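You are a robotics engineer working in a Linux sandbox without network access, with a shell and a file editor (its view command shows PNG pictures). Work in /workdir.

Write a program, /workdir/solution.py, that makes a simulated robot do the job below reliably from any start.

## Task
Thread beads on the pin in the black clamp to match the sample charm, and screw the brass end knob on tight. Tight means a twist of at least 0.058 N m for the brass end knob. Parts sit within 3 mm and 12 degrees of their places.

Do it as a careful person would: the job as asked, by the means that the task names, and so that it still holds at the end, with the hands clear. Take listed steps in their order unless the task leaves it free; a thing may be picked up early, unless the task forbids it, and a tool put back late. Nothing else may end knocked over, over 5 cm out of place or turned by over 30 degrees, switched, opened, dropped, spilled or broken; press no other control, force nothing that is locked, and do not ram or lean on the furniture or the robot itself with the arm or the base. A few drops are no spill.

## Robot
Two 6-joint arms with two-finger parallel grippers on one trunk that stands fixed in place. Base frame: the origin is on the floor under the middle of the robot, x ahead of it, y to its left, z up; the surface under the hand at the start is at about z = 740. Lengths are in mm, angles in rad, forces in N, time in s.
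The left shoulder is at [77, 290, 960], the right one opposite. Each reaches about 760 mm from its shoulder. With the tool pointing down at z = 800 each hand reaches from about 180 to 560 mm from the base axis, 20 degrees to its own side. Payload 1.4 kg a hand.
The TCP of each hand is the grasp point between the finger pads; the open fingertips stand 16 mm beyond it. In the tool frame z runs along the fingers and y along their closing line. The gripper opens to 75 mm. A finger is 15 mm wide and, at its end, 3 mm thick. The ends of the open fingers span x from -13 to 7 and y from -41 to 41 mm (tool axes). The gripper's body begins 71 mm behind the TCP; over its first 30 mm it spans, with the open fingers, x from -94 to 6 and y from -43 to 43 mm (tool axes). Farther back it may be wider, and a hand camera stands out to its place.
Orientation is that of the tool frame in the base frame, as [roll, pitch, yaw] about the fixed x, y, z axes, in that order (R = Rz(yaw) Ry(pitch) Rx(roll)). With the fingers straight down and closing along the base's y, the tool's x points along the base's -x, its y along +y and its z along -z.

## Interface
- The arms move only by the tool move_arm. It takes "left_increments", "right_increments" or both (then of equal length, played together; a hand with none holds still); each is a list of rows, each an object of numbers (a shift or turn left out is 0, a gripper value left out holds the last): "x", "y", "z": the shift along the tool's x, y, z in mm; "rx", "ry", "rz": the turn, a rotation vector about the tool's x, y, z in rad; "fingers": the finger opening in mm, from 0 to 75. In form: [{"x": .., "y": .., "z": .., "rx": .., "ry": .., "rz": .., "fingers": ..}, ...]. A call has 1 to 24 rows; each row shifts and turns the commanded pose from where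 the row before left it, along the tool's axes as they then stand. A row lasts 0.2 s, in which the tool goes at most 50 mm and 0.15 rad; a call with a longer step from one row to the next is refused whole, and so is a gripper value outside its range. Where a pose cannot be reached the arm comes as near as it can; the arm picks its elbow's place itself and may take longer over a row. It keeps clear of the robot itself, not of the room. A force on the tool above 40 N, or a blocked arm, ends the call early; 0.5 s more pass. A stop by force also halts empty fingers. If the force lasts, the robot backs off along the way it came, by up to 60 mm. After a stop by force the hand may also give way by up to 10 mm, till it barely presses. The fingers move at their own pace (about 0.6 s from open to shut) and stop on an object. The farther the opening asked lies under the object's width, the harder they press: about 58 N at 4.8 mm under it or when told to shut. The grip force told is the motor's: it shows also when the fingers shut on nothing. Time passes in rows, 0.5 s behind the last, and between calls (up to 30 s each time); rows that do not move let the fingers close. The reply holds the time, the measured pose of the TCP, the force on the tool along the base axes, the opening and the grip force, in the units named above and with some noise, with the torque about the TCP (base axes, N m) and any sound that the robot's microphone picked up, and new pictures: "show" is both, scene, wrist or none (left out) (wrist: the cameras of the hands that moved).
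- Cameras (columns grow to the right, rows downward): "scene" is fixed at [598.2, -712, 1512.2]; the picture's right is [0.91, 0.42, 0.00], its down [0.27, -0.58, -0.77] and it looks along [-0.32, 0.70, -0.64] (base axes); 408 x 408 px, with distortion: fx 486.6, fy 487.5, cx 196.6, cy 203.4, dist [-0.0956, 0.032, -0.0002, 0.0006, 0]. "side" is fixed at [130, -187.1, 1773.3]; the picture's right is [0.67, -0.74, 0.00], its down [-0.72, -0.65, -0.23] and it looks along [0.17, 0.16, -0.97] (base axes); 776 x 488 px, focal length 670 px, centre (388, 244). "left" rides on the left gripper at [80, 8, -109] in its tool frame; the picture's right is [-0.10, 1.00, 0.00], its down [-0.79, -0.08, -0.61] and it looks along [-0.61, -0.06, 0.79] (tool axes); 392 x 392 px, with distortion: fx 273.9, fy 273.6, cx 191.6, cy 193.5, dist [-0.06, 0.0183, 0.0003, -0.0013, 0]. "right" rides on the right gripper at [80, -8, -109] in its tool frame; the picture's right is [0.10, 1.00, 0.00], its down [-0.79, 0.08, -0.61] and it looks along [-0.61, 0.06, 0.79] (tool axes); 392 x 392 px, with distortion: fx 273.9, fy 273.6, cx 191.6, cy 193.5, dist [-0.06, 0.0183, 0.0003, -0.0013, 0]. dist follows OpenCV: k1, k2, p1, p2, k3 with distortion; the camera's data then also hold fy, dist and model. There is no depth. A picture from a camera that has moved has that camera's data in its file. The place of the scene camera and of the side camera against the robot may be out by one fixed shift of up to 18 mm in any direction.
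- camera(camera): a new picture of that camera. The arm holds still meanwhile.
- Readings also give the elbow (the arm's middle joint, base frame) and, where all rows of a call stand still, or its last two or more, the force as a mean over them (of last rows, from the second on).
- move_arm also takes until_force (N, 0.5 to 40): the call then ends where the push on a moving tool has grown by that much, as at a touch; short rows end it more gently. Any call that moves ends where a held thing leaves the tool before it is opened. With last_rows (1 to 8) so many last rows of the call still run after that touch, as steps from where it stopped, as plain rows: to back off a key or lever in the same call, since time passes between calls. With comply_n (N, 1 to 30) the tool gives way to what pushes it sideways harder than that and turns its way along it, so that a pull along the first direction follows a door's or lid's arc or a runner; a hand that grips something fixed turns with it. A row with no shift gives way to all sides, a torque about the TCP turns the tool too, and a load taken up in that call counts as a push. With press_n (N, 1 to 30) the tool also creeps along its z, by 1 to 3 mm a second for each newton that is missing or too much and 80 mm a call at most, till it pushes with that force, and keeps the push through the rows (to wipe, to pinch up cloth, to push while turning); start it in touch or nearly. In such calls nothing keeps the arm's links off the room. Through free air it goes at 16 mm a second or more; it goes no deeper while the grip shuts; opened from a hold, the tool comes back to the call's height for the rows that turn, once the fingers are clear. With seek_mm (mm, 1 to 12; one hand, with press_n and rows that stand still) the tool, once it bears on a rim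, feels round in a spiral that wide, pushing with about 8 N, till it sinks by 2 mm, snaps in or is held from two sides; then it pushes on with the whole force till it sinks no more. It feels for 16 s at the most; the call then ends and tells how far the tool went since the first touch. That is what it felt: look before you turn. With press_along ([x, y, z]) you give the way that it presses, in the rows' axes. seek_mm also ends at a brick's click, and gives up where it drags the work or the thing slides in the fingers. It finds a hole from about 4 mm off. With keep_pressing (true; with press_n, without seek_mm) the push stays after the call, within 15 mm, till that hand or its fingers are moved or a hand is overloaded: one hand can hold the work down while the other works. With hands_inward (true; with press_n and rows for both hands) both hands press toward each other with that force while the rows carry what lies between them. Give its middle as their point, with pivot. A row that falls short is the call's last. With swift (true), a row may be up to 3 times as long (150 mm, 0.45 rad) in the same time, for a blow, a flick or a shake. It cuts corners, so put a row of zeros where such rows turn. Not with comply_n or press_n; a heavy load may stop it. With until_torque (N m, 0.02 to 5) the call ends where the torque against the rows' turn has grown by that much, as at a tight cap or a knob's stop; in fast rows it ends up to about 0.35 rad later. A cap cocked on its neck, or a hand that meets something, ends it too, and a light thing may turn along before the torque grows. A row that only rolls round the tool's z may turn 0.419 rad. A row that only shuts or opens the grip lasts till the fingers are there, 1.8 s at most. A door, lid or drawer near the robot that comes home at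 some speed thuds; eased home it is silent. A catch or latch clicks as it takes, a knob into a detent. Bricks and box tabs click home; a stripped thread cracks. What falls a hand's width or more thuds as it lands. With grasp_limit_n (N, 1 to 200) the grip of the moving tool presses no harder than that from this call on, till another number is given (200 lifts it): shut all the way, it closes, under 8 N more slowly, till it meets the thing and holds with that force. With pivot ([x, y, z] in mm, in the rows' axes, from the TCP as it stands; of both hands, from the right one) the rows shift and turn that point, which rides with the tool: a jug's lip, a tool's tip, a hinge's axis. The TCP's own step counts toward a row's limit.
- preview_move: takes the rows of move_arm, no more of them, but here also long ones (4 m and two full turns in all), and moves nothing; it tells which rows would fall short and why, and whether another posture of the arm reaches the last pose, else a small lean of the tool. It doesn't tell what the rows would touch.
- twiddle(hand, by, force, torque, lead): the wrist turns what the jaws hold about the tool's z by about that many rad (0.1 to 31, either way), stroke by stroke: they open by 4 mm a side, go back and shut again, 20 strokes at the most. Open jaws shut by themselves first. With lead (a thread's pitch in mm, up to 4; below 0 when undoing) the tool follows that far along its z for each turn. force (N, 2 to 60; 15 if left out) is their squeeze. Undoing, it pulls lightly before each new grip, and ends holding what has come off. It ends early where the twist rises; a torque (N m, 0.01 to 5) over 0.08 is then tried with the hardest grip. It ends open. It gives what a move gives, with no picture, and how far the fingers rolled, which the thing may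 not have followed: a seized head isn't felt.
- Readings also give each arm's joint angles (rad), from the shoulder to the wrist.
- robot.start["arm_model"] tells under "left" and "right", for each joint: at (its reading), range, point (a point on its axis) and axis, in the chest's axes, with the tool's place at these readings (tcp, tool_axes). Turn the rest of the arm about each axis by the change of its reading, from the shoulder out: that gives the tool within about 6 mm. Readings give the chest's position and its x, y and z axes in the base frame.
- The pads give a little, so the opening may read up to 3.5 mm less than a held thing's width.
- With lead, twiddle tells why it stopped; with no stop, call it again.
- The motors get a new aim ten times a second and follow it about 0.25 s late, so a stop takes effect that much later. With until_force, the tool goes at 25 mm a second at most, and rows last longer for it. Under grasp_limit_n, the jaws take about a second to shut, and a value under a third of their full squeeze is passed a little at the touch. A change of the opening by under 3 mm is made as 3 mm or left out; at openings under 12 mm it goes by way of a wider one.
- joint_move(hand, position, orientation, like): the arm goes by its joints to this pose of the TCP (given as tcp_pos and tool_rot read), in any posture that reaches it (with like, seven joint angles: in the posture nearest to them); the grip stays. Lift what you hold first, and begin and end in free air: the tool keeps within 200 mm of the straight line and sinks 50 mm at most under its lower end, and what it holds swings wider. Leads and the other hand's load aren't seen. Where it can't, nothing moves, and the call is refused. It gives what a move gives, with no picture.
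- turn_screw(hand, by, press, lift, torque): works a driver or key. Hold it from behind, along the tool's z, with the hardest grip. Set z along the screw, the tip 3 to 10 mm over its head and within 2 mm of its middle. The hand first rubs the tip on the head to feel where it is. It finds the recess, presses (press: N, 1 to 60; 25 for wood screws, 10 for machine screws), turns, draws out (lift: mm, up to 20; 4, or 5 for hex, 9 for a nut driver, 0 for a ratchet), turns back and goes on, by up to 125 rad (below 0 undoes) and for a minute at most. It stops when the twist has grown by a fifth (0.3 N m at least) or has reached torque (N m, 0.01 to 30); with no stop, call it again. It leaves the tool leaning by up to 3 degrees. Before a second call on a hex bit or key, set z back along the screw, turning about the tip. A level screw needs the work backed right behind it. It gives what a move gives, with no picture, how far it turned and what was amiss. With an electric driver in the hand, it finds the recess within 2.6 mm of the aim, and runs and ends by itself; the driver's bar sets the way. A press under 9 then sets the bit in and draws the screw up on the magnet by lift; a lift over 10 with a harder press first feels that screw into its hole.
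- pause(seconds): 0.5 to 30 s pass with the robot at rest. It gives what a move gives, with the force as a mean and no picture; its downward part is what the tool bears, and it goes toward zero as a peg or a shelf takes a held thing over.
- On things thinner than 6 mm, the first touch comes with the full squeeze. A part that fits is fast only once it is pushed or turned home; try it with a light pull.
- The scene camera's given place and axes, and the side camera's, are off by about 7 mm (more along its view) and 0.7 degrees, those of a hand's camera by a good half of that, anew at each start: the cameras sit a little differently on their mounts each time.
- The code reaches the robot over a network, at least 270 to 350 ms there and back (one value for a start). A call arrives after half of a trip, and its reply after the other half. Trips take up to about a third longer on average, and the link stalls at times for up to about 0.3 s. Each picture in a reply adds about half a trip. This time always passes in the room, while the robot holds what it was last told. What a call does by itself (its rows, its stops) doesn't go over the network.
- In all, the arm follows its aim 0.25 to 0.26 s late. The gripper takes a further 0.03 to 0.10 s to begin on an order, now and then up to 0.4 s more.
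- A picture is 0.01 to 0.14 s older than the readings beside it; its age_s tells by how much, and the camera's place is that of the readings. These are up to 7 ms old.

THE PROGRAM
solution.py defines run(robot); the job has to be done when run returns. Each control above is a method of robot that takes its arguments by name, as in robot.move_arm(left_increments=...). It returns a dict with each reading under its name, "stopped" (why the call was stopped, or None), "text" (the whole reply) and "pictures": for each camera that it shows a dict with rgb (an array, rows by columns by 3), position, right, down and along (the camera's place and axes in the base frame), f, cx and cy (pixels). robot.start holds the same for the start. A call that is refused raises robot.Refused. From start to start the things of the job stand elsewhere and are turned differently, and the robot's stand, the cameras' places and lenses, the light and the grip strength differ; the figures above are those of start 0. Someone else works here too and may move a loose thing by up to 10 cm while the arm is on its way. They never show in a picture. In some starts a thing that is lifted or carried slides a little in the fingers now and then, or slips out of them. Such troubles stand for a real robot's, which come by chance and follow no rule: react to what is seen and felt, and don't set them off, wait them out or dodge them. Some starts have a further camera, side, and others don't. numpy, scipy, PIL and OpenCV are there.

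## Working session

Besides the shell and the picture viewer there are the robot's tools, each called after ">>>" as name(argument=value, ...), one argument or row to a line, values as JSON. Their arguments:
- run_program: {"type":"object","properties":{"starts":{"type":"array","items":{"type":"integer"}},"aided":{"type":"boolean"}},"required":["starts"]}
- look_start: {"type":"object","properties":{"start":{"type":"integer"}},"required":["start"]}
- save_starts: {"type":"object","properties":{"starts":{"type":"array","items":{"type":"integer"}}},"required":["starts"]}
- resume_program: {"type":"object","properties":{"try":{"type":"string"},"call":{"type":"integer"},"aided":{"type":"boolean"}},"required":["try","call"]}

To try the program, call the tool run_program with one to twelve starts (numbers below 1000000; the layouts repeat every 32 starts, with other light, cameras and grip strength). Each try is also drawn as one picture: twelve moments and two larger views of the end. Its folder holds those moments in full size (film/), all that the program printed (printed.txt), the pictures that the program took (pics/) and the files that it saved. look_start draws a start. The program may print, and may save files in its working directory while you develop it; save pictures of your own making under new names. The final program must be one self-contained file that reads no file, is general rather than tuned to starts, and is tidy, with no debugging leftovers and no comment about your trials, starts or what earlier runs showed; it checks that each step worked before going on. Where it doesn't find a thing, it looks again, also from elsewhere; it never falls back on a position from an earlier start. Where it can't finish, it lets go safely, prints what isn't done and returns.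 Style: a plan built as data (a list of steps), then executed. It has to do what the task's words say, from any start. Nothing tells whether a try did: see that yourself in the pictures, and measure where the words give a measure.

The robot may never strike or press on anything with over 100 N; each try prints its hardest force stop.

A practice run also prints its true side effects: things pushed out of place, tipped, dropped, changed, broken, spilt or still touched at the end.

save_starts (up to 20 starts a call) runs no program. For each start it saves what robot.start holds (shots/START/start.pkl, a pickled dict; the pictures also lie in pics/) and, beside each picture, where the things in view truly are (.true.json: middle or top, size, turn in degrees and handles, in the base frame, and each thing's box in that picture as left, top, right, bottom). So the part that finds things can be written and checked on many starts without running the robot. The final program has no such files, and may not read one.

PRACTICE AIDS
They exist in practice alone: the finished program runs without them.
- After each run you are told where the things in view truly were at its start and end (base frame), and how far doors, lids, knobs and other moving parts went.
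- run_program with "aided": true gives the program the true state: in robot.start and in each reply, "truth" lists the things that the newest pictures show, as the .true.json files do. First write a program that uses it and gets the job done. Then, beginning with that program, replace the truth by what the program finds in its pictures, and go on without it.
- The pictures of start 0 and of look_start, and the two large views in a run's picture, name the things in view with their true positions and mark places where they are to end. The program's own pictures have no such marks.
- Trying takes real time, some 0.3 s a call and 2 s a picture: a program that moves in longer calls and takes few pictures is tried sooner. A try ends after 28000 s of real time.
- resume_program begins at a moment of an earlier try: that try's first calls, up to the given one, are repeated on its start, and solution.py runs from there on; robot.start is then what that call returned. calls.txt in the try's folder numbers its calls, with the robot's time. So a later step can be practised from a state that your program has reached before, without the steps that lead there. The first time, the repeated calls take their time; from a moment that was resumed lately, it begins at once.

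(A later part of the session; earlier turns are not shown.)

View /workdir/dev/m.png

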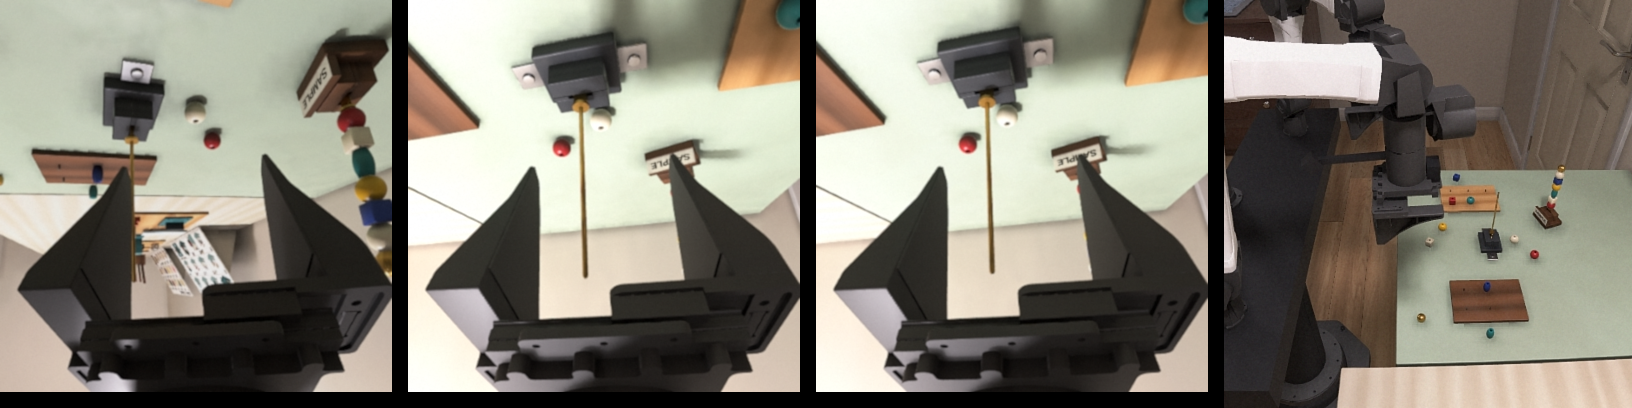

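```bash
cd /workdir; ls; wc -l src/*.py solution.py; diff solution.py /tmp/solution_029.py && echo same; cat src/g_plan.py
```

```text
dev
pics
runs
shots
solution.py
src
start0
    35 src/a_head.py
   150 src/b_geom.py
   216 src/c_arm.py
   289 src/d_view.py
   301 src/e_world.py
   355 src/f_fit.py
   204 src/g_plan.py
   293 src/h_hand.py
   366 src/k_job.py
  2186 solution.py
  4395 total
same


# ---------------------------------------------------------------- choosing how to hold a part

HOVER = 35.0                                  # over a part on the table, or over the pin
PITCHES = deg(np.arange(-32, 49, 4))
WATCH = deg(137)                              # the best angle between the two hands' lines of sight at the pin
STEEPEST = deg(6)                             # with less pitch, a held part hides the pin from the hand's camera
RIGHTING = deg(18)                            # a part that is put down less tilted than this stands up
KNOB_HOLD = np.array([1.5, 0.0, 9.5])         # where the knob lies between the fingers that turn it
KNOB_OPENING = 34.0
CROWDED = 3.0                                 # how much of the margin round things may be given up as a last resort


@dataclass(eq=False)
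class Grip:
    """A way to take a part; once it is taken, how it sits in the hand."""
    arm: Arm
    part: Part
    yaw: float
    pitch: float
    held: np.ndarray        # the part's middle, in tool axes
    opening: float
    cost: float

    @property
    def axes(self):
        return aim(self.yaw, self.pitch)

    @cached_property
    def part_axes(self):
        """The part's axes in the tool frame."""
        return self.axes.T @ self.part.axes

    @property
    def mouth(self):
        """The lower end of an upright part's hole, in tool axes."""
        return self.held - self.part.shape.below * self.part_axes[:, 2]


def rest_height(shape, axes):
    """How high a shape's middle lies when it rests turned like this."""
    return -(shape.corners @ axes[2]).min()


def hold_point(height, pitch):
    """Where between the pads to hold a middle that lies this high, so that the fingertips just clear the ground."""
    across = 1.5 + np.sin(pitch)
    corner = np.maximum((7 - across) * np.sin(pitch), (-6 - across) * np.sin(pitch))
    deep = np.maximum(16 - (height - 2.2 - corner) / np.cos(pitch), 9.5)
    return np.stack([across, np.zeros_like(across), deep], -1)


def pose_cost(world, arm, middles, axes, held, opening, without, rises):
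    """What speaks against bringing tool points held to middles and to rises over them; infinite where impossible."""
    places = middles - np.einsum("nij,nj->ni", axes, np.broadcast_to(held, (len(axes), 3)))
    stack = np.array([arm.solve(places + rise * UP, axes) for rise in rises])
    limit = joint_room(stack).min(0)
    room = np.full(len(axes), -np.inf)
    able = limit > deg(3)
    if able.any():
        without = (*without, world.other(arm))
        room[able] = np.min([world.clearance(arm, joints[able], opening, without, graze=True) for joints in stack], 0)
    cramp = 7 * np.exp(-room.clip(-CROWDED) / 5) + 20 * (room < 0)
    cost = cramp + 3 * np.exp(-limit.clip(0) / deg(6)) + 0.5 * (stack[0, :, 4:] ** 2).sum(1)
    return np.where(room > -CROWDED, cost, np.inf)


def grips(world, arm, part, askew=False):
    """All ways in which the arm can take the part: with the closing line square to its hole, unless askew will do."""
    if part.shape is CUBE:
        side = part.axes[:, np.abs(part.axes[2]).argmin()]
        yaws = np.arctan2(side[1], side[0]) + deg(np.add.outer([0, 90, 180, 270], [0, -14, 14][:1 + 2 * askew]).ravel())
    elif part.is_upright:
        yaws = deg(np.arange(-180, 180, 5))
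    else:
        turns = np.arange(0, 360, 10) if askew and part.shape is not BARREL else [0, -10, 10, 180, 170, 190]
        yaws = np.arctan2(part.axes[1, 2], part.axes[0, 2]) + deg(turns)
    yaws, pitches, _ = box(yaws, PITCHES, [0]).T
    height = rest_height(part.shape, part.axes)
    middle = np.r_[part.middle[:2], world.floor(part.middle[None])[0] + height]
    held = hold_point(height, pitches)
    doubt = sum(3 * np.exp(-(wrap(yaws - old.yaw) / deg(25)) ** 2 - ((pitches - old.pitch) / deg(20)) ** 2)
                for old in part.tried if old.arm is arm)
    found, axes = [], aim(yaws, pitches)
    for rise in (0, HOVER):
        joints = arm.solve(middle + rise * UP - np.einsum("nij,nj->ni", axes, held), axes)
        doubt = doubt + 20 * ~world.in_sight(arm, joints, middle, (part, world.other(arm)))
    for spare, penalty in ((14, 0), (8, 1.5)):
        opening = part.shape.width + spare
        costs = pose_cost(world, arm, middle, axes, held, opening, (part,), (0, 15, HOVER))
        costs = costs + penalty + doubt + 0.3 * (held[:, 2] - 9.5)
        found += [Grip(arm, part, yaws[i], pitches[i], held[i], opening, costs[i])
                  for i in np.flatnonzero(costs < np.inf)]
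    return found


def pin_yaw(world, arm, shape, pitch, held):
    """The best yaw at which to hold a part over the pin, across the other hand's line of sight, and its cost."""
    wish = (heading(arm, world.pin) + heading(world.other(arm), world.pin)) / 2 - arm.side * WATCH / 2
    yaws = wish + deg(np.arange(-60, 61, 10))
    middle = np.r_[world.pin, PIN_TIP + shape.below]
    costs = pose_cost(world, arm, middle, aim(yaws, pitch), held, shape.width + 14, ("pin",), (0, HOVER, -20))
    behind = (world.sample - world.pin) @ turn(2, yaws)[:, :2, :2]
    costs = costs + 2 * ((behind[:, 0] > 0) & (np.abs(behind[:, 1]) < 40))
    costs = costs + ((yaws - wish) / deg(25)) ** 2 + ((pitch - deg(20)) / deg(25)) ** 2
    return yaws[costs.argmin()], costs.min() if pitch > STEEPEST else np.inf


def grip_for_pin(world, part):
    """The best grip of an upright part that also serves at the pin; None unless it is among the easier grips."""
    options = sorted((grip for arm in world.arms for grip in grips(world, arm, part)), key=lambda grip: grip.cost)
    best, least, at_pin = None, np.inf, {}
    for grip in itertools.takewhile(lambda grip: grip.cost < options[0].cost + 4, options):
        if (grip.arm, grip.pitch) not in at_pin:
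            at_pin[grip.arm, grip.pitch] = pin_yaw(world, grip.arm, part.shape, grip.pitch, grip.held)[1]
        if grip.cost + at_pin[grip.arm, grip.pitch] < least:
            best, least = grip, grip.cost + at_pin[grip.arm, grip.pitch]
    return best


def is_barred(world, part):
    """Whether a full pin would make a part much harder to take than it is now."""
    full = copy(world)
    full.stack_top = PIN_TIP - 8
    now, later = (min((grip.cost for arm in world.arms for grip in grips(state, arm, part, askew=True)), default=np.inf)
                  for state in (world, full))
    return later > now + 3


@dataclass
class Berth:
    """Where on the table, and with the hand turned how, a held part is put down."""
    spot: np.ndarray
    yaw: float
    pitch: float
    cost: float


def berths(world, part):
    """For each arm and pitch, the best berths: for a part that will stand, and for one that must be tipped further.

    From the first the pin is easy to reach; at the second the hand can also take the opposite pitch.
    """
    spots, shape, swings = world.free_spots(part), part.shape, deg(np.arange(-60, 61, 30))
    if not len(spots):
        raise Trouble("the table has no free spot")
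    middles = np.repeat(np.c_[spots, np.full(len(spots), TABLE + shape.below)], len(swings), axis=0)
    yaws = {arm: heading(arm, middles.T) + np.tile(swings, len(spots)) for arm in world.arms}
    costs, onward, found = {}, 30.0, {}
    for arm, pitch in itertools.product(world.arms, PITCHES):
        axes, held = aim(yaws[arm], pitch), hold_point(shape.below, pitch)
        costs[arm, pitch] = pose_cost(world, arm, middles, axes, held, shape.width + 14, (part,), (0, HOVER))
        again = np.sort(costs[arm, pitch].reshape(len(spots), -1))[:, 1]
        onward = np.minimum(onward, again + pin_yaw(world, arm, shape, pitch, held)[1])
    for (arm, pitch), cost in costs.items():
        both_ways = (costs[arm, PITCHES[1]] + costs[arm, PITCHES[-1]]).clip(max=30)
        found[arm, pitch] = [Berth(middles[total.argmin(), :2], yaws[arm][total.argmin()], pitch, total.min())
                             for total in (cost + np.repeat(onward, len(swings)), cost + both_ways)]
    return found


def best_berth(grip, options):
    """The berth that leaves the gripped part the most upright, and what speaks against it."""
    rises = aim(0, PITCHES)[:, 2] @ grip.part_axes[:, 2]
    tilts = np.arccos(np.clip(rises if grip.part.shape is KNOB else np.abs(rises), -1, 1))
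    chosen = [options[grip.arm, pitch][int(tilt > RIGHTING)] for pitch, tilt in zip(PITCHES, tilts)]
    costs = np.array([berth.cost for berth in chosen]) + tilts / deg(5) + 8 * (tilts > RIGHTING)
    return chosen[costs.argmin()], costs.min()


def grip_for_table(world, part):
    """The best grip with which to stand a part up, or to bring it nearer to hand."""
    options = berths(world, part)
    costs = {grip: 2 * grip.cost + best_berth(grip, options)[1]
             for arm in world.arms for grip in grips(world, arm, part, askew=True)}
    if min(costs.values(), default=np.inf) == np.inf:
        raise Trouble(f"neither hand can take the {part.colour} part where it lies")
    return min(costs, key=costs.get)


@dataclass
class Stroke:
    """How an arm turns the knob on the pin: clockwise from one yaw to the other."""
    arm: Arm
    pitch: float
    start: float
    end: float


def best_stroke(world):
    """The longest easy stroke. At a pitch near 15 degrees the wrist stays over the pin and the big joints rest."""
    best, least, tip = None, np.inf, np.r_[world.pin, PIN_TIP]
    for arm, pitch in itertools.product(world.arms, deg(np.arange(10, 51, 5))):
        yaws = heading(arm, world.pin) + deg(np.arange(90, -91, -5))
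        costs = pose_cost(world, arm, tip, aim(yaws, pitch), KNOB_HOLD, KNOB_OPENING, ("pin",), (-2, 25))
        for first, last in itertools.combinations(range(len(yaws)), 2):
            span = yaws[first] - yaws[last]
            cost = costs[first:last + 1].max() + deg(500) / min(span, deg(150)) + abs(pitch - deg(15)) / deg(10)
            if cost < least:
                best, least = Stroke(arm, pitch, yaws[first], yaws[last]), cost
    if best is None or best.start - best.end < deg(30):
        raise Trouble("neither hand can turn the knob where the pin stands")
    return best
```

```bash
cd /workdir; cat src/k_job.py
```

```text
# ---------------------------------------------------------------- the job

PARKED = deg([20, -2, 5, -8, 0, 0])
SURVEY = ((200, 170, -15, 0), (230, 290, 0, 0), (420, 300, 25, 8), (620, 290, -20, 0), (630, 110, 25, -8),
          (470, 140, -35, 0), (630, 20, 10, 0), (560, -40, -10, 0), (380, 10, 15, -10), (300, -90, 20, 0),
          (210, -30, 5, 0), (200, 60, -10, 10), (300, 130, 35, 0))     # x, y, swing and roll of each look
TRIES = ((0, 0, 0), (9, -2, 0), (-5, 2, 0),       # at the pin: degrees that the watching hand moves round,
         (4, 0, 0), (14, 0, -2), (-2, 0, 2))      # and leeways by which the aim is shifted along and across
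TIGHT = 0.058               # N m
TWIST_DOUBT = 0.02          # of the twist as it is read
STROKES = 70
ATTEMPTS = 6


class Job:
    """The steps of the job. Each checks its result, raises Trouble if it fails, and may then be tried again."""

    def __init__(self, robot):
        self.arms = [Arm(robot, name) for name in SIDES]
        self.world = World(self.arms)
        self.random = np.random.default_rng(0)
        self.beads = []             # the sample's colours and shapes, from the bottom up
        self.grip = None            # of a part that must not be dropped
        self.lost_at = WORK_AREA.mean(0)
        self.is_retry = False

    # moving and looking

    def park(self, arm):
        goal = PARKED * (arm.side, 1, 1, 1, 1, 1)
        if np.abs(arm.joints - goal).max() > deg(4):
            arm.follow(self.world.route(arm, goal))

    def go(self, arm, goal, without=()):
        """Take one arm to joint readings by a clear way, the other one being parked."""
        self.park(self.world.other(arm))
        arm.follow(self.world.route(arm, goal, without))

    def look(self, arm, target, swing, pitch, distance, aside=0.0):
        """A picture of target; from a little elsewhere when a step is tried again."""
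        self.park(self.world.other(arm))
        yaw = heading(arm, target) + swing + self.is_retry * deg(self.random.uniform(-25, 25))
        arm.follow(self.world.route_to_view(arm, target, yaw, pitch, distance, aside))
        return arm.look()

    def look_round(self, target, swings, pitch, distance, arm=None):
        """Pictures of target from several sides, by the arm that gets the best ones."""
        def cost(arm):
            found = [self.world.viewpoints(arm, target, yaw, pitch, distance) for yaw in heading(arm, target) + swings]
            far = np.linalg.norm(target - shoulder(arm.side))
            return far / 100 + sum(next(options, (None, np.inf))[1] for options in found)

        arm = arm or min(self.arms, key=cost)
        return [self.look(arm, target, swing, pitch, distance) for swing in swings]

    def look_over(self, arm, near, within):
        """Pictures of the table from above, as far as it lies within so many mm of near."""
        views = []
        for x, y, swing, aside in np.array(SURVEY) * (1, arm.side, arm.side, arm.side):
            if np.hypot(x - near[0], y - near[1]) < within:
                with suppress(NoWay):
                    views.append(self.look(arm, np.array([x, y, TABLE]), deg(swing), deg(-12), 330, deg(aside)))
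        return views

    def withdraw(self, arm):
        """Open the fingers and lift the hand clear of what is round it."""
        place, axes = arm.pose()
        if arm.reading("width") < KNOB_OPENING - 3:
            arm.fingers(max(arm.reading("width") + 14, KNOB_OPENING))
        over_pin = self.world.pin is not None and np.linalg.norm(place[:2] - self.world.pin) < 35
        clear = PIN_TIP + 45 if over_pin else TABLE + 55
        if place[2] < clear - 5:
            arm.line(np.r_[place[:2], clear], axes, step=10)
        if arm.reading("width") < WIDE - 2:
            arm.fingers(WIDE)

    # finding parts

    def inspect(self, part):
        """Look at a part from several sides to learn its shape, its axes and its place."""
        views = self.look_round(part.middle, deg([-50, 0, 50]), deg(5), 170)
        identify(self.world, part, views)
        if part.shape is KNOB or not part.is_upright:
            views += self.look_round(part.middle, deg([100, 35, -35, -100]), deg(25), 170, views[0].arm)
            identify(self.world, part, views)

    def locate(self, colour, shape):
        """The loose part of this colour and shape, freshly inspected."""
        def oddness(part):
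            return (part.shape is not shape, (part.yellowness < 0.65) != (shape is KNOB) and colour == "gold",
                    part.middle[2] > BOARD + 5, -part.size)

        world = self.world
        for within in (0, 230, np.inf):
            world.find_parts([view for arm in self.arms for view in self.look_over(arm, self.lost_at, within)])
            for part in sorted((part for part in world.parts if part.colour == colour), key=oddness):
                if part.shape in (None, shape) or within == np.inf:
                    try:
                        self.inspect(part)
                    except Missing:
                        self.lost_at = part.middle[:2]
                        world.parts.remove(part)
                        continue
                    if part.shape is shape:
                        return part
        raise Trouble(f"no {colour} {shape.name} part is to be found")

    # handling parts

    def pick(self, grip):
        arm, part = grip.arm, grip.part
        part.tried.append(grip)
        self.park(self.world.other(arm))
        arm.fingers(grip.opening)
        self.go(arm, arm.solve(part.middle + HOVER * UP, grip.axes, grip.held), without=(part,))
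        grasp(grip)
        self.world.parts.remove(part)
        self.grip = grip
        arm.line(arm.point(grip.held) + HOVER * UP, grip.axes, grip.held, step=10)
        check_hold(grip, arm.look(), is_new=True)

    def put_down(self, grip):
        """Stand the held part on a free spot of the table, as upright as the hand can turn it."""
        arm, part = grip.arm, grip.part
        berth, cost = best_berth(grip, berths(self.world, part))
        if cost == np.inf:
            raise Trouble("there is no place to put the part down")
        axes = aim(berth.yaw, berth.pitch)
        middle = np.r_[berth.spot, TABLE + rest_height(part.shape, axes @ grip.part_axes)]
        say(" berth", berth.spot, np.degrees([berth.yaw, berth.pitch]), "tilt %.0f" % np.degrees(np.arccos((axes @ grip.part_axes)[2, 2])))
        self.go(arm, arm.solve(middle + HOVER * UP, axes, grip.held))
        check_hold(grip, arm.look())
        arm.line(middle + 7 * UP, axes, grip.held, step=8)
        touch_down(arm, middle, grip.held)
        self.grip = None
        part.middle, part.tried = np.r_[arm.point(grip.held)[:2], middle[2]], []
        self.world.parts.append(part)
        self.withdraw(arm)

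    def fetch(self, colour, shape):
        """Take a part so that it can be set on the pin; one that lies ill for that is first put down elsewhere."""
        for _ in range(8):
            part = self.locate(colour, shape)
            grip = grip_for_pin(self.world, part) if part.is_upright else None
            self.pick(grip or grip_for_table(self.world, part))
            if grip:
                return grip
            self.put_down(self.grip)
        raise Trouble(f"the {colour} part cannot be stood up within reach")

    def set_on_pin(self, grip, depth):
        """Line the held part's hole up with the pin, and lower it till the pin is depth deep in it."""
        arm, world = grip.arm, self.world
        lineup = Lineup(world, grip, pin_yaw(world, arm, grip.part.shape, grip.pitch, grip.held)[0])
        self.go(arm, arm.solve(lineup.tip + HOVER * UP, lineup.axes, grip.mouth))
        lineup.stand_off()
        for angle, *shift in TRIES:
            try:
                lineup.watch_from(WATCH + deg(angle))
            except NoWay:
                continue
            if lineup.line_up(lineup.leeway * np.array(shift)) and lineup.enter(depth):
                self.grip = None
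                self.park(lineup.watcher)
                return lineup
            lineup.stand_off()
        raise Trouble("the pin does not go into the hole")

    def is_threaded(self, colour, shape):
        """Whether a bead hides the pin where the next one belongs."""
        middle = np.r_[self.world.pin, self.world.stack_top + shape.below]
        views = self.look_round(middle, deg([-20, 20]), deg(35), 200)
        say(" threaded?", [round(bare_pin(view, middle), 2) for view in views], [front_colours(view, middle) for view in views])
        return all(bare_pin(view, middle) < 0.8 or front_colours(view, middle)[COLOURS.index(colour)] > 0.75
                   for view in views)

    def knob_on_pin(self):
        """The knob, if it sits on the pin's tip."""
        top = np.r_[self.world.pin, PIN_TIP + 2]
        views = self.look_round(top, deg([-30, 30]), deg(30), 200)
        pixels, fills = zip(*(colour_spot(view, "gold", top, 14) for view in views))
        say(" knob on pin?", fills)
        if min(fills) < 0.25:
            return None
        middle = meet(views, [moved_to(view, top, pixel) for view, pixel in zip(views, pixels)], top, (5, 5, 3))[0]
        return Part("gold", middle, shape=KNOB, axes=np.eye(3))

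    def read_column(self, spot):
        """The beads of the charm that stands at spot."""
        views = self.look_round(np.r_[spot, (COLLAR + SAMPLE_TOP) / 2], deg([-45, -15, 15, 45]), deg(35), 210)
        return read_charm(views, np.r_[spot, SAMPLE_TOP - KNOB.above])

    # the steps

    def get_ready(self):
        for arm in self.arms:
            arm.jump(arm.joints)
            place, axes = arm.pose()
            if place[2] < SAMPLE_TOP + 60:
                arm.line(np.r_[place[:2], SAMPLE_TOP + 75], aim(np.arctan2(-axes[0, 1], axes[1, 1]), deg(5)))
            self.withdraw(arm)

    def survey(self):
        """Look over the table with both hands, learn the arms' errors and find the things."""
        world, views = self.world, []
        world.pin = world.sample = None
        for arm in self.arms:
            own = self.look_over(arm, self.lost_at, np.inf)
            arm.table_tint = table_tint(own)
            views += own
        calibrate(self.arms, views, lambda blob: True)
        world.find_fixtures(views)
        calibrate(self.arms, views, world.is_loose, (7, 5, 4, 3, 3))
        world.find_fixtures(views)
        world.find_boards(views)
        world.find_bare_spots(views)
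        world.find_parts(views)

    def read_sample(self):
        self.beads = self.read_column(self.world.sample)
        say("sample", [(colour, shape.name) for colour, shape in self.beads])
        if not 0 < PIN_TIP - COLLAR - sum(shape.below + shape.above for _, shape in self.beads) < 12:
            raise Trouble("the beads read off the sample would not fill the pin")

    def make_way(self):
        """Put elsewhere those parts, needed later, to which the threaded beads would bar the way."""
        world, needed = self.world, [*self.beads[1:], ("gold", KNOB)]
        for part in [part for part in world.parts if np.linalg.norm(part.middle[:2] - world.pin) < 100]:
            with suppress(Trouble):
                self.inspect(part)
            if (part.colour, part.shape) in needed and is_barred(world, part):
                self.pick(grip_for_table(world, part))
                self.put_down(self.grip)

    def thread(self, colour, shape):
        world = self.world
        if not (self.is_retry and self.is_threaded(colour, shape)):
            grip = self.fetch(colour, shape)
            lineup = self.set_on_pin(grip, 10)
            depth = min(PIN_TIP - world.stack_top - 7, 55)
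            grip.arm.line(lineup.tip - depth * UP, lineup.axes, grip.mouth, step=8)
            grip.arm.fingers(shape.width + 22)
            self.withdraw(grip.arm)
            if not self.is_threaded(colour, shape):
                raise Trouble("the bead is not on the pin")
        world.stack_top += shape.below + shape.above

    def seat_knob(self):
        """The knob on the pin's tip, where it is put unless it is there."""
        knob = self.knob_on_pin() if self.is_retry else None
        if knob is None:
            grip = self.fetch("gold", KNOB)
            self.set_on_pin(grip, 3.5)
            self.withdraw(grip.arm)
            knob = self.knob_on_pin()
        if knob is None:
            raise Trouble("the knob did not stay on the pin")
        return knob

    def surround(self, knob):
        """Bring a hand's open fingers round the knob on the pin, at the start of the stroke that is returned."""
        for arm in self.arms:
            self.park(arm)
        stroke = best_stroke(self.world)
        arm = stroke.arm
        arm.fingers(KNOB_OPENING)
        self.go(arm, arm.solve(knob.middle + 25 * UP, aim(stroke.end, stroke.pitch), KNOB_HOLD), without=("pin",))
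        swing_back(stroke, knob, 25)
        for rise in (12, 1):
            arm.line(knob.middle + rise * UP, aim(stroke.start, stroke.pitch), KNOB_HOLD, step=6)
            sight(arm, knob, 8, (2, 2, 1))
        return stroke

    def screw_on_knob(self):
        """Run the knob down in long, light strokes, and once it resists in short, firm ones till three read tight."""
        knob = self.seat_knob()
        long = self.surround(knob)
        short = replace(long, start=min(long.start, long.end + deg(40)))
        idle, twist, firm = idle_twist(long, knob), 0.0, 0
        for _ in range(STROKES):
            stroke, squeeze = (short, FIRM) if twist > 0.6 * TIGHT else (long, LIGHT)
            swing_back(stroke, knob, 0)
            twist = turn_knob(stroke, knob, squeeze) - idle
            firm = firm + 1 if stroke is short and twist > TIGHT + TWIST_DOUBT else 0
            say(" twist %.3f idle %.3f" % (twist, idle))
            if firm == 3:
                self.withdraw(stroke.arm)
                return
        raise Trouble("the knob does not get tight")

    def check_charm(self):
        if self.read_column(self.world.pin) != self.beads:
            raise Trouble("the charm does not look like the sample")

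    def clear_hands(self):
        for arm in self.arms:
            self.withdraw(arm)
            self.park(arm)

    def recover(self):
        """After trouble: put down what is held, and take the hands away."""
        for arm in self.arms:
            with suppress(Trouble):
                arm.halt()
        if self.grip:
            arm, part = self.grip.arm, self.grip.part
            place, axes = arm.pose()
            self.lost_at = place[:2]
            with suppress(Trouble):
                if arm.reading("width") > part.shape.width - 4:
                    arm.line(place + 25 * UP, axes, step=8)
                    self.put_down(self.grip)
            self.grip = None
        for action, arm in itertools.product((self.withdraw, self.park), self.arms):
            with suppress(Trouble):
                action(arm)


# ---------------------------------------------------------------- the plan

@dataclass
class Step:
    name: str
    action: Callable
    arguments: tuple = ()


def preparation(job):
    return [Step("get the hands ready", job.get_ready),
            Step("find the things on the table", job.survey),
            Step("read the sample charm", job.read_sample)]


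def assembly(job):
    return [Step("move parts out from behind the pin", job.make_way),
            *(Step(f"thread the {colour} {shape.name} bead", job.thread, (colour, shape))
              for colour, shape in job.beads),
            Step("screw the end knob on tight", job.screw_on_knob),
            Step("compare the charm with the sample", job.check_charm),
            Step("take the hands clear", job.clear_hands)]


def execute(job, plan):
    """Carry out the steps in order; returns the names of those left undone."""
    for index, step in enumerate(plan):
        for attempt in range(ATTEMPTS):
            job.is_retry = attempt > 0
            try:
                step.action(*step.arguments)
                break
            except Exception as trouble:
                print(f"Trouble at the step '{step.name}': {trouble}.")
                say("TROUBLE", step.name, trouble)
                job.recover()
        else:
            return [step.name for step in plan[index:]]
    return []


def run(robot):
    job = Job(robot)
    undone = execute(job, preparation(job))
    undone = undone + ["make the charm"] if undone else execute(job, assembly(job))
    print("Not done: " + "; ".join(undone) + "." if undone else "The charm matches the sample and its knob is tight.")
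```

```bash
cd /workdir; cat src/e_world.py; cat dev/t104.py; cat dev/t107.py
```

```text
# ---------------------------------------------------------------- where things are

BOARD_HALF = np.array([52.0, 76.0])
PEGS = box((-24, 24), (-48, 0, 48), [0])[:, :2]
CLAMP = ((box((-18, 18), np.linspace(-24, 24, 7), [6]), 6),     # middles and radii of balls that fill it
         (box((-9, 0, 9), (-24, 24), [6]), 6),
         (box((-22, 22), (-28, 28), [10]), 2.5),
         (box((-7, 7), (-14, 0, 14), [24]), 12),
         (box((-8, 0, 8), (-46, -36, 36, 46), [-2]), 5))
CELL = 2.0                              # of a floor plan
FOLDED = 150.0                          # a wrist this near its shoulder's axis is at the robot itself
LEEWAY = 20.0                           # room round a travelling arm
SIGHT_LINE = turn(1, deg(-23)) @ UP     # in tool axes, from the camera past the fingertips


@dataclass(eq=False)
class Part:
    """A loose bead or the knob."""
    colour: str
    middle: np.ndarray
    size: float = 0.0            # as it looks from afar
    yellowness: float = 0.0
    shape: Shape = None          # known once it has been seen from close by
    axes: np.ndarray = None      # the third runs along the hole
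    tried: list = field(default_factory=list)    # grips that have been tried where it lies

    @property
    def is_upright(self):
        return self.axes[2, 2] > 0.999


def upright(spots, heights):
    """Points at each of the heights over each spot."""
    spots = np.asarray(spots, float)[..., None, :2]
    return np.concatenate(np.broadcast_arrays(spots[..., :1], spots[..., 1:], np.reshape(heights, (-1, 1))), -1)


def votes(views, images, points):
    """The mean, over the views that see them, of what the images show at each row of points."""
    total, count = 0.0, 0.0
    for view, image in zip(views, images):
        pixels = view.project(points)
        seen = sample(view.free, pixels, 0)
        total = total + (sample(image, pixels, 0) * seen).sum(-1)
        count = count + seen.sum(-1)
    return total / (count + points.shape[-2])


def floor_plan(views, kind, height):
    """For each cell of the work area at this height, the share of the views that show this kind of surface there."""
    xs, ys = (np.arange(*span, CELL) for span in WORK_AREA.T)
    return votes(views, [view.masks[kind] for view in views], box(xs, ys, [height])[:, None]).reshape(len(xs), len(ys))


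def best_column(views, signs, around=None):
    """The spot that the views agree on best, and how well. A sign is an image per view and the heights it shows at."""
    spot = WORK_AREA.mean(0) if around is None else around
    spans = [(np.ptp(WORK_AREA, axis=0) / 2, 5.0)] if around is None else []
    for span, step in spans + [((8, 8), 1.0)]:
        spots = spot + box(np.arange(-span[0], span[0], step), np.arange(-span[1], span[1], step), [0])[:, :2]
        score = 1.0
        for images, heights in signs:
            blurred = [cv2.GaussianBlur(image.astype(np.float32), (0, 0), 1 + 0.3 * step) for image in images]
            score = score * votes(views, blurred, upright(spots, heights))
        spot = spots[score.argmax()]
    return spot, score.max()


def thin_lines(view):
    """Where a picture shows a thin line that is darker than both its sides."""
    logs = np.log(cv2.GaussianBlur(view.rgb[..., 2], (0, 0), 0.7) + 10)
    return np.clip(cv2.morphologyEx(logs, cv2.MORPH_BLACKHAT, disc(4)) / 0.5, 0, 1)


def bead_colours(view):
    """Where a picture shows bead colours in patches as wide as a bead."""
    mask = narrow(np.any([view.masks[colour] for colour in COLOURS], axis=0), 31).astype(np.uint8)
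    return cv2.morphologyEx(cv2.morphologyEx(mask, cv2.MORPH_CLOSE, disc(2)), cv2.MORPH_OPEN, disc(3))


@lru_cache(None)
def hand_faces(opening):
    return [np.unique(ConvexHull(piece).equations.round(4), axis=0) for piece in hand_pieces(opening)]


@lru_cache(None)
def hand_points(opening):
    """Points that fill the hand, in tool axes."""
    grid = box(np.arange(-110, 111, 22), np.arange(-55, 56, 22), np.arange(-183, 20, 22))
    outside = np.min([(grid @ faces[:, :3].T + faces[:, 3]).max(1) for faces in hand_faces(opening)], axis=0)
    return np.vstack([grid[(outside < 6) & (outside > -20)], *hand_pieces(opening)[:2]])


class World:
    """What stands on the table, and how far an arm keeps from it."""

    def __init__(self, arms):
        self.arms = arms
        self.pin = self.sample = None
        self.stack_top = COLLAR
        self.boards, self.parts = [], []
        self.bare_spots = np.zeros((0, 2))

    def other(self, arm):
        return self.arms[arm is self.arms[0]]

    def find_fixtures(self, views):
        black = [cv2.dilate((view.masks["black"] & view.free).astype(np.uint8), disc(4)) for view in views]
        wire = [thin_lines(view) for view in views], np.linspace(COLLAR + 15, PIN_TIP - 8, 5)
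        beads = [bead_colours(view) for view in views], np.linspace(COLLAR, PIN_TIP - 20, 5)
        self.pin, pin_score = best_column(views, [wire, (black, [TABLE + 18])], self.pin)
        self.sample, sample_score = best_column(views, [beads], self.sample)
        if pin_score < 0.12:
            raise Trouble("the pin in its clamp is not in sight")
        if sample_score < 0.3:
            raise Trouble("the sample charm is not in sight")

    def find_boards(self, views):
        wood = floor_plan(views, "board", BOARD)
        mask = ((wood > 0.15) & (wood > floor_plan(views, "table", BOARD))).astype(np.uint8)
        mask = cv2.morphologyEx(cv2.morphologyEx(mask, cv2.MORPH_CLOSE, disc(3)), cv2.MORPH_OPEN, disc(3))
        self.boards = []
        for contour in cv2.findContours(mask, cv2.RETR_EXTERNAL, cv2.CHAIN_APPROX_SIMPLE)[0]:
            corners = cv2.boxPoints(cv2.minAreaRect(contour))[:, ::-1] * CELL + WORK_AREA[0]
            short, long = sorted(np.diff(corners[:3], axis=0), key=np.linalg.norm)
            if np.abs(np.linalg.norm([short, long], axis=1) - 2 * BOARD_HALF).max() < 25:
                self.boards.append((corners.mean(0), unit(np.array([short, long]))))

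    def find_bare_spots(self, views):
        """Places on the table, well away from its edges and from the boards."""
        cells = box(*(np.arange(*span, CELL) for span in WORK_AREA.T), [TABLE])
        top = floor_plan(views, "table", TABLE) > 0.62
        top |= (self.floor(cells) == BOARD).reshape(top.shape)
        top = np.pad(cv2.morphologyEx(top.astype(np.uint8), cv2.MORPH_OPEN, disc(4)), 40)
        inland = cv2.distanceTransform(cv2.morphologyEx(top, cv2.MORPH_CLOSE, disc(30)), cv2.DIST_L2, 5)[40:-40, 40:-40]
        spots = box(np.arange(270, 601, 30), np.arange(-300, 301, 30), [TABLE])
        cells = ((spots[:, :2] - WORK_AREA[0]) / CELL).astype(int)
        self.bare_spots = spots[(inland[tuple(cells.T)] * CELL > 55) & (self.floor(spots, 35) == TABLE), :2]

    def free_spots(self, without):
        """The bare spots with the most room round them, now that parts may have come or gone."""
        things = [(self.pin, 60), (self.sample, 50)]
        things += [(part.middle[:2], 10) for part in self.parts if part is not without]
        room = np.min([np.linalg.norm(self.bare_spots - place, axis=1) - radius for place, radius in things], axis=0)
        return self.bare_spots[room > min(45, 0.8 * room.max(initial=0))]

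    def floor(self, points, margin=0.0):
        """The height of the table or the board under points; above everything while nothing is known."""
        height = np.full(points.shape[:-1], TABLE if self.pin is not None else SAMPLE_TOP + 25)
        for middle, axes in self.boards:
            height[(np.abs((points[..., :2] - middle) @ axes.T) < BOARD_HALF + margin).all(-1)] = BOARD
        return height

    def is_loose(self, blob):
        """Whether a blob is neither a bit of the clamp nor of a charm."""
        place, camera = blob.place(), blob.view.camera()[0]
        if (np.abs(place[:2] - self.pin) < (26, 56)).all() or np.linalg.norm(place[:2] - self.sample) < 36:
            return False
        columns = np.vstack([upright(self.sample, np.arange(TABLE + 15, SAMPLE_TOP, 6)),
                             upright(self.pin, np.arange(COLLAR, self.stack_top, 6))])
        return np.linalg.norm(np.cross(columns - camera, unit(place - camera)), axis=1).min() > 17

    def find_parts(self, views):
        """Gather the blobs that several views agree on, and note those that are not known yet."""
        blobs = [blob for view in views for blob in view.blobs if self.is_loose(blob)]
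        places = np.array([blob.place() for blob in blobs]).reshape(-1, 3)
        colours = np.array([blob.colour for blob in blobs])
        apart = np.linalg.norm(places[:, None, :2] - places[:, :2], axis=-1)
        alike, left = (apart < 10) & (colours[:, None] == colours), np.ones(len(blobs), bool)
        while (alike & left)[left].sum(1).max(initial=0) >= 2:
            first = ((alike & left).sum(1) * left).argmax()
            group = np.flatnonzero(alike[first] & left)
            new = Part(colours[first], np.median(places[group], axis=0), np.median([blobs[i].size() for i in group]),
                       np.median([blobs[i].yellowness for i in group]))
            if not any(old.colour == new.colour and np.linalg.norm(old.middle - new.middle) < 14 for old in self.parts):
                self.parts.append(new)
            left &= ~(apart[first] < np.where(colours == colours[first], 24, 14))

    def obstacles(self, arm, without):
        """Balls (x, y, z, radius) that cover the things, with the room that each needs."""
        groups = [(box([BEAM_FRONT - 12], np.arange(-400, 401, 20), [BEAM_TOP - 12]), 20),
                  (upright(shoulder(arm.side), [880, 930, 980]), 55)]
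        if self.pin is not None:
            groups += [(np.r_[self.pin, TABLE] + places, radius) for places, radius in CLAMP]
            groups += [(upright(self.sample, np.linspace(TABLE + 20, SAMPLE_TOP - 9, 12)), 16),
                       (upright(self.sample + 22 * turn(2, deg(np.arange(0, 360, 45)))[:, :2, 0], [TABLE + 10]), 20)]
            if "pin" not in without:
                groups += [(upright(self.pin, np.arange(self.stack_top - 8, COLLAR - 8, -12)), 15),
                           (upright(self.pin, np.arange(PIN_TIP - 1, self.stack_top, -8)), 7)]
        groups += [(part.middle, 12) for part in self.parts if part not in without]
        groups += [(upright(middle + PEGS @ axes, [BOARD + 3]), 6) for middle, axes in self.boards]
        other = self.other(arm)
        if other not in without:
            links, (place, axes) = chain(other.side, other.joints)[0], other.pose()
            groups += [(np.linspace(*links[2:4], 5), 74), (links[5], 55),
                       (place + hand_points(round(other.opening)) @ axes.T - 10 * UP, 22)]
        return np.vstack([np.pad(np.reshape(points, (-1, 3)), ((0, 0), (0, 1)), constant_values=radius)
                          for points, radius in groups])

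    def clearance(self, arm, joints, opening=None, without=(), graze=False):
        """The room to spare round the arm at each row of joint readings; below zero it is too near something.

        With graze, fingertips that just clear the ground count as clear.
        """
        opening = round(arm.opening if opening is None else opening)
        balls = self.obstacles(arm, without)
        links, tcp, axes = chain(arm.side, joints + sag(joints) + arm.errors[:6])
        tcp = tcp + arm.errors[6:9]
        local = (balls[:, :3] - tcp[:, None]) @ axes
        room = [((local @ faces[:, :3].T + faces[:, 3]).max(-1) - balls[:, 3]).min(-1) for faces in hand_faces(opening)]
        for point, radius in [*((point, 50) for point in np.linspace(*links[2:4], 5)[1:]), (links[5], 40)]:
            apart = np.linalg.norm(balls[:, :3] - (point + arm.errors[6:9])[:, None], axis=-1)
            room.append((apart - balls[:, 3]).min(-1) - radius)
        room.append(np.linalg.norm((links[4] - shoulder(arm.side))[:, :2], axis=1) - FOLDED)
        corners = np.vstack(hand_pieces(opening))
        points = tcp[:, None] + corners @ axes.swapaxes(1, 2)
        ground = np.maximum((points[..., 0] < BEAM_FRONT + 5) * (BEAM_TOP + 5), self.floor(points, 4))
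        over = points[..., 2] - ground - np.where(corners[:, 2] > 0, 0, 4)
        room.append(np.where(graze & (corners[:, 2] > 0) & (over > 0.5), np.inf, over).min(-1))
        return np.min(room, axis=0)

    def route(self, arm, goal, without=()):
        """Joint waypoints from where the arm is to goal that keep clear of everything."""
        pair = np.array([arm.joints, goal])
        ends, slack = arm.pose(pair)[0], np.minimum(self.clearance(arm, pair, without=without), 7) - 2
        random = np.random.default_rng(0)

        def is_clear(start, end, growth):
            """Whether the joints can go straight; the room asked grows with the distance from the route's ends."""
            far = np.linalg.norm(np.diff(forward(arm.side, np.linspace(start, end, 5))[0], axis=0), axis=1).sum()
            path = np.linspace(start, end, int(far / 10 + np.abs(end - start).max() / 0.08) + 2)
            away = np.linalg.norm(arm.pose(path)[0][:, None] - ends, axis=-1)
            needed = np.minimum((slack + growth * away).min(1), LEEWAY)
            return all((self.clearance(arm, path[some], without=without) >= needed[some]).all()
                       for some in (slice(0, None, 5), slice(None)))

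        def exits(joints, growth, count):
            place, axes = arm.pose(joints)
            ways = np.array([UP, UP, -axes[:, 2], -axes[:, 2] * (1, 1, 0)])[np.arange(count) % 4]
            shifts = unit(random.normal(size=(count, 3)) * random.uniform(0.05, 0.9, (count, 1)) + ways)
            tips = np.outer(random.normal(0.1, 0.2, count), np.cross(place - shoulder(arm.side), UP) / 450)
            vias = arm.solve(place + shifts * random.uniform(20, 230, (count, 1)),
                             Rotation.from_rotvec(tips).as_matrix() @ axes)
            vias = vias[joint_room(vias) > 0.05]
            vias = vias[self.clearance(arm, vias, without=without) > LEEWAY] if len(vias) else vias
            return [joints] + [via for via in vias if is_clear(joints, via, growth)]

        if is_clear(*pair, 0.2):
            return pair[1:]
        for growth, count in ((0.2, 70), (0.07, 250), (0.015, 250)):
            paths = [np.array([pair[0], out, back, pair[1]])
                     for out, back in itertools.product(*(exits(joints, growth, count) for joints in pair))]
            paths.sort(key=lambda path: np.linalg.norm(np.diff(path, axis=0) * (4, 4, 3, 2, 2, 1), axis=1).sum())
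            for path in paths[:60] + paths[60::max(1, len(paths) // 150)]:
                if is_clear(path[1], path[2], growth):
                    return np.array([b for a, b in itertools.pairwise(path) if np.any(a != b)])
        raise NoWay(f"the {arm.name} arm has no clear way")

    def in_sight(self, arm, joints, target, without=()):
        """For rows of joint readings: whether nothing stands between the camera and target."""
        balls = self.obstacles(arm, without)
        balls = balls[np.linalg.norm(balls[:, :3] - target, axis=1) > balls[:, 3] + 14] + (0, 0, 0, 4)
        line = target + np.linspace(0.06, 1, 20)[:, None, None] * (arm.camera(joints)[0] - target)
        past_beam = (line[..., 0] > BEAM_FRONT + 10) | (line[..., 2] > BEAM_TOP + 8)
        return (past_beam & (np.linalg.norm(line[..., None, :] - balls[:, :3], axis=-1) > balls[:, 3]).all(2)).all(0)

    def viewpoints(self, arm, target, yaw, pitch, distance, aside=0.0, latitude=deg(75)):
        """Yields joint readings for a look at target and how far they are from the wish, the nearest first.

        aside rolls the hand out of the level; latitude is how far the yaw may differ.
        """
        changes = box(np.linspace(-latitude, latitude, 13), deg(np.arange(-30, 61, 6)), np.arange(0, 260, 20))
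        cost = np.linalg.norm(changes / (latitude / 3, deg(15), 50), axis=1)
        yaws, pitches, distances = (changes + (yaw, pitch, distance)).T
        axes = aim(yaws, pitches) @ turn(0, aside)
        held = arm.mount()[0] * (1, 0, 1) + np.outer(distances, SIGHT_LINE)
        options = arm.solve(target - np.einsum("nij,nj->ni", axes, held), axes)
        if self.sample is not None and target[2] > COLLAR and np.linalg.norm(target[:2] - self.sample) > 30:
            behind = (self.sample - target[:2]) @ turn(2, yaws)[:, :2, :2]
            cost = cost + 2 * ((behind[:, 0] > 0) & (np.abs(behind[:, 1]) < 40))
        order = np.argsort(cost)
        order = order[joint_room(options[order]) > deg(3)]
        for first in range(0, len(order), 100):
            some = order[first:first + 100]
            good = (self.clearance(arm, options[some]) > LEEWAY - 2) & self.in_sight(arm, options[some], target)
            if good.any():
                yield options[some[good][0]], cost[some[good][0]]

    def route_to_view(self, arm, *wish, **options):
        """Joint waypoints to the best of the viewpoints that the arm can get to."""
        for joints, _ in itertools.islice(self.viewpoints(arm, *wish, **options), 5):
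            with suppress(NoWay):
                return self.route(arm, joints)
        raise NoWay(f"the {arm.name} hand finds no place to look from")


def heading(arm, point):
    """The yaw of the line from the arm's shoulder to point."""
    return np.arctan2(point[1] - shoulder(arm.side)[1], point[0] - shoulder(arm.side)[0])
from off import *
from copy import copy
A,W,V,L=load('030_start145'); views=[v for v in V if v.tag.startswith('survey')]
W.find_bare_spots(views); W.find_parts(views)
for a in A: a.joints=C.PARKED*(a.side,1,1,1,1,1)
print([(str(p.colour),p.middle.round()) for p in W.parts], W.pin, W.sample)
p=min(W.parts,key=lambda p:np.linalg.norm(p.middle[:2]-(623,-23))); p.shape=C.ROUND; p.axes=np.eye(3); p.middle=np.array([623.37,-23.06,747.33])
for top in (C.COLLAR,C.COLLAR+19,C.COLLAR+35,C.COLLAR+57,C.COLLAR+76,C.COLLAR+92,C.PIN_TIP-8):
    W.stack_top=top
    G=sorted((g for a in A for g in C.grips(W,a,p,askew=True)),key=lambda g:g.cost)
    print(top,len(G),[(g.arm.name,*np.degrees([g.yaw,g.pitch]).round().tolist(),g.opening,round(float(g.cost),1)) for g in G[:4]])
from off import *
from core import *
A,W,V,L=load('030_start145'); views=[v for v in V if v.tag.startswith('survey')]
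W.find_parts(views)
for a in A: a.joints=C.PARKED*(a.side,1,1,1,1,1)
p=min(W.parts,key=lambda p:np.linalg.norm(p.middle[:2]-(623,-23))); p.shape=C.ROUND; p.axes=np.eye(3); p.middle=np.array([623.37,-23.06,749.5])
print([(str(q.colour),q.middle.round()) for q in W.parts])
for a in A:
    print(a.name,'heading',np.degrees(heading(a,p.middle)).round())
    yaws=deg(np.arange(-120,121,5))
    for pitch in deg(np.arange(20,73,4)):
        held=hold_point(9.5,np.array(pitch)); axes=aim(yaws,pitch); s=''
        st=np.array([a.solve(p.middle+r*UP-axes@held,axes) for r in (0,15,35)]); lim=joint_room(st).min(0); out=[]
        for i in range(len(yaws)):
            if lim[i]>0:
                room=min(W.clearance(a,st[k,i:i+1],29,(p,W.other(a)),graze=True)[0] for k in range(3))
                if room>-12: out.append('%.0f:%.0f/%.0f'%(np.degrees(yaws[i]),np.degrees(lim[i]),room))
        print(' pitch %.0f'%np.degrees(pitch),*out)
```

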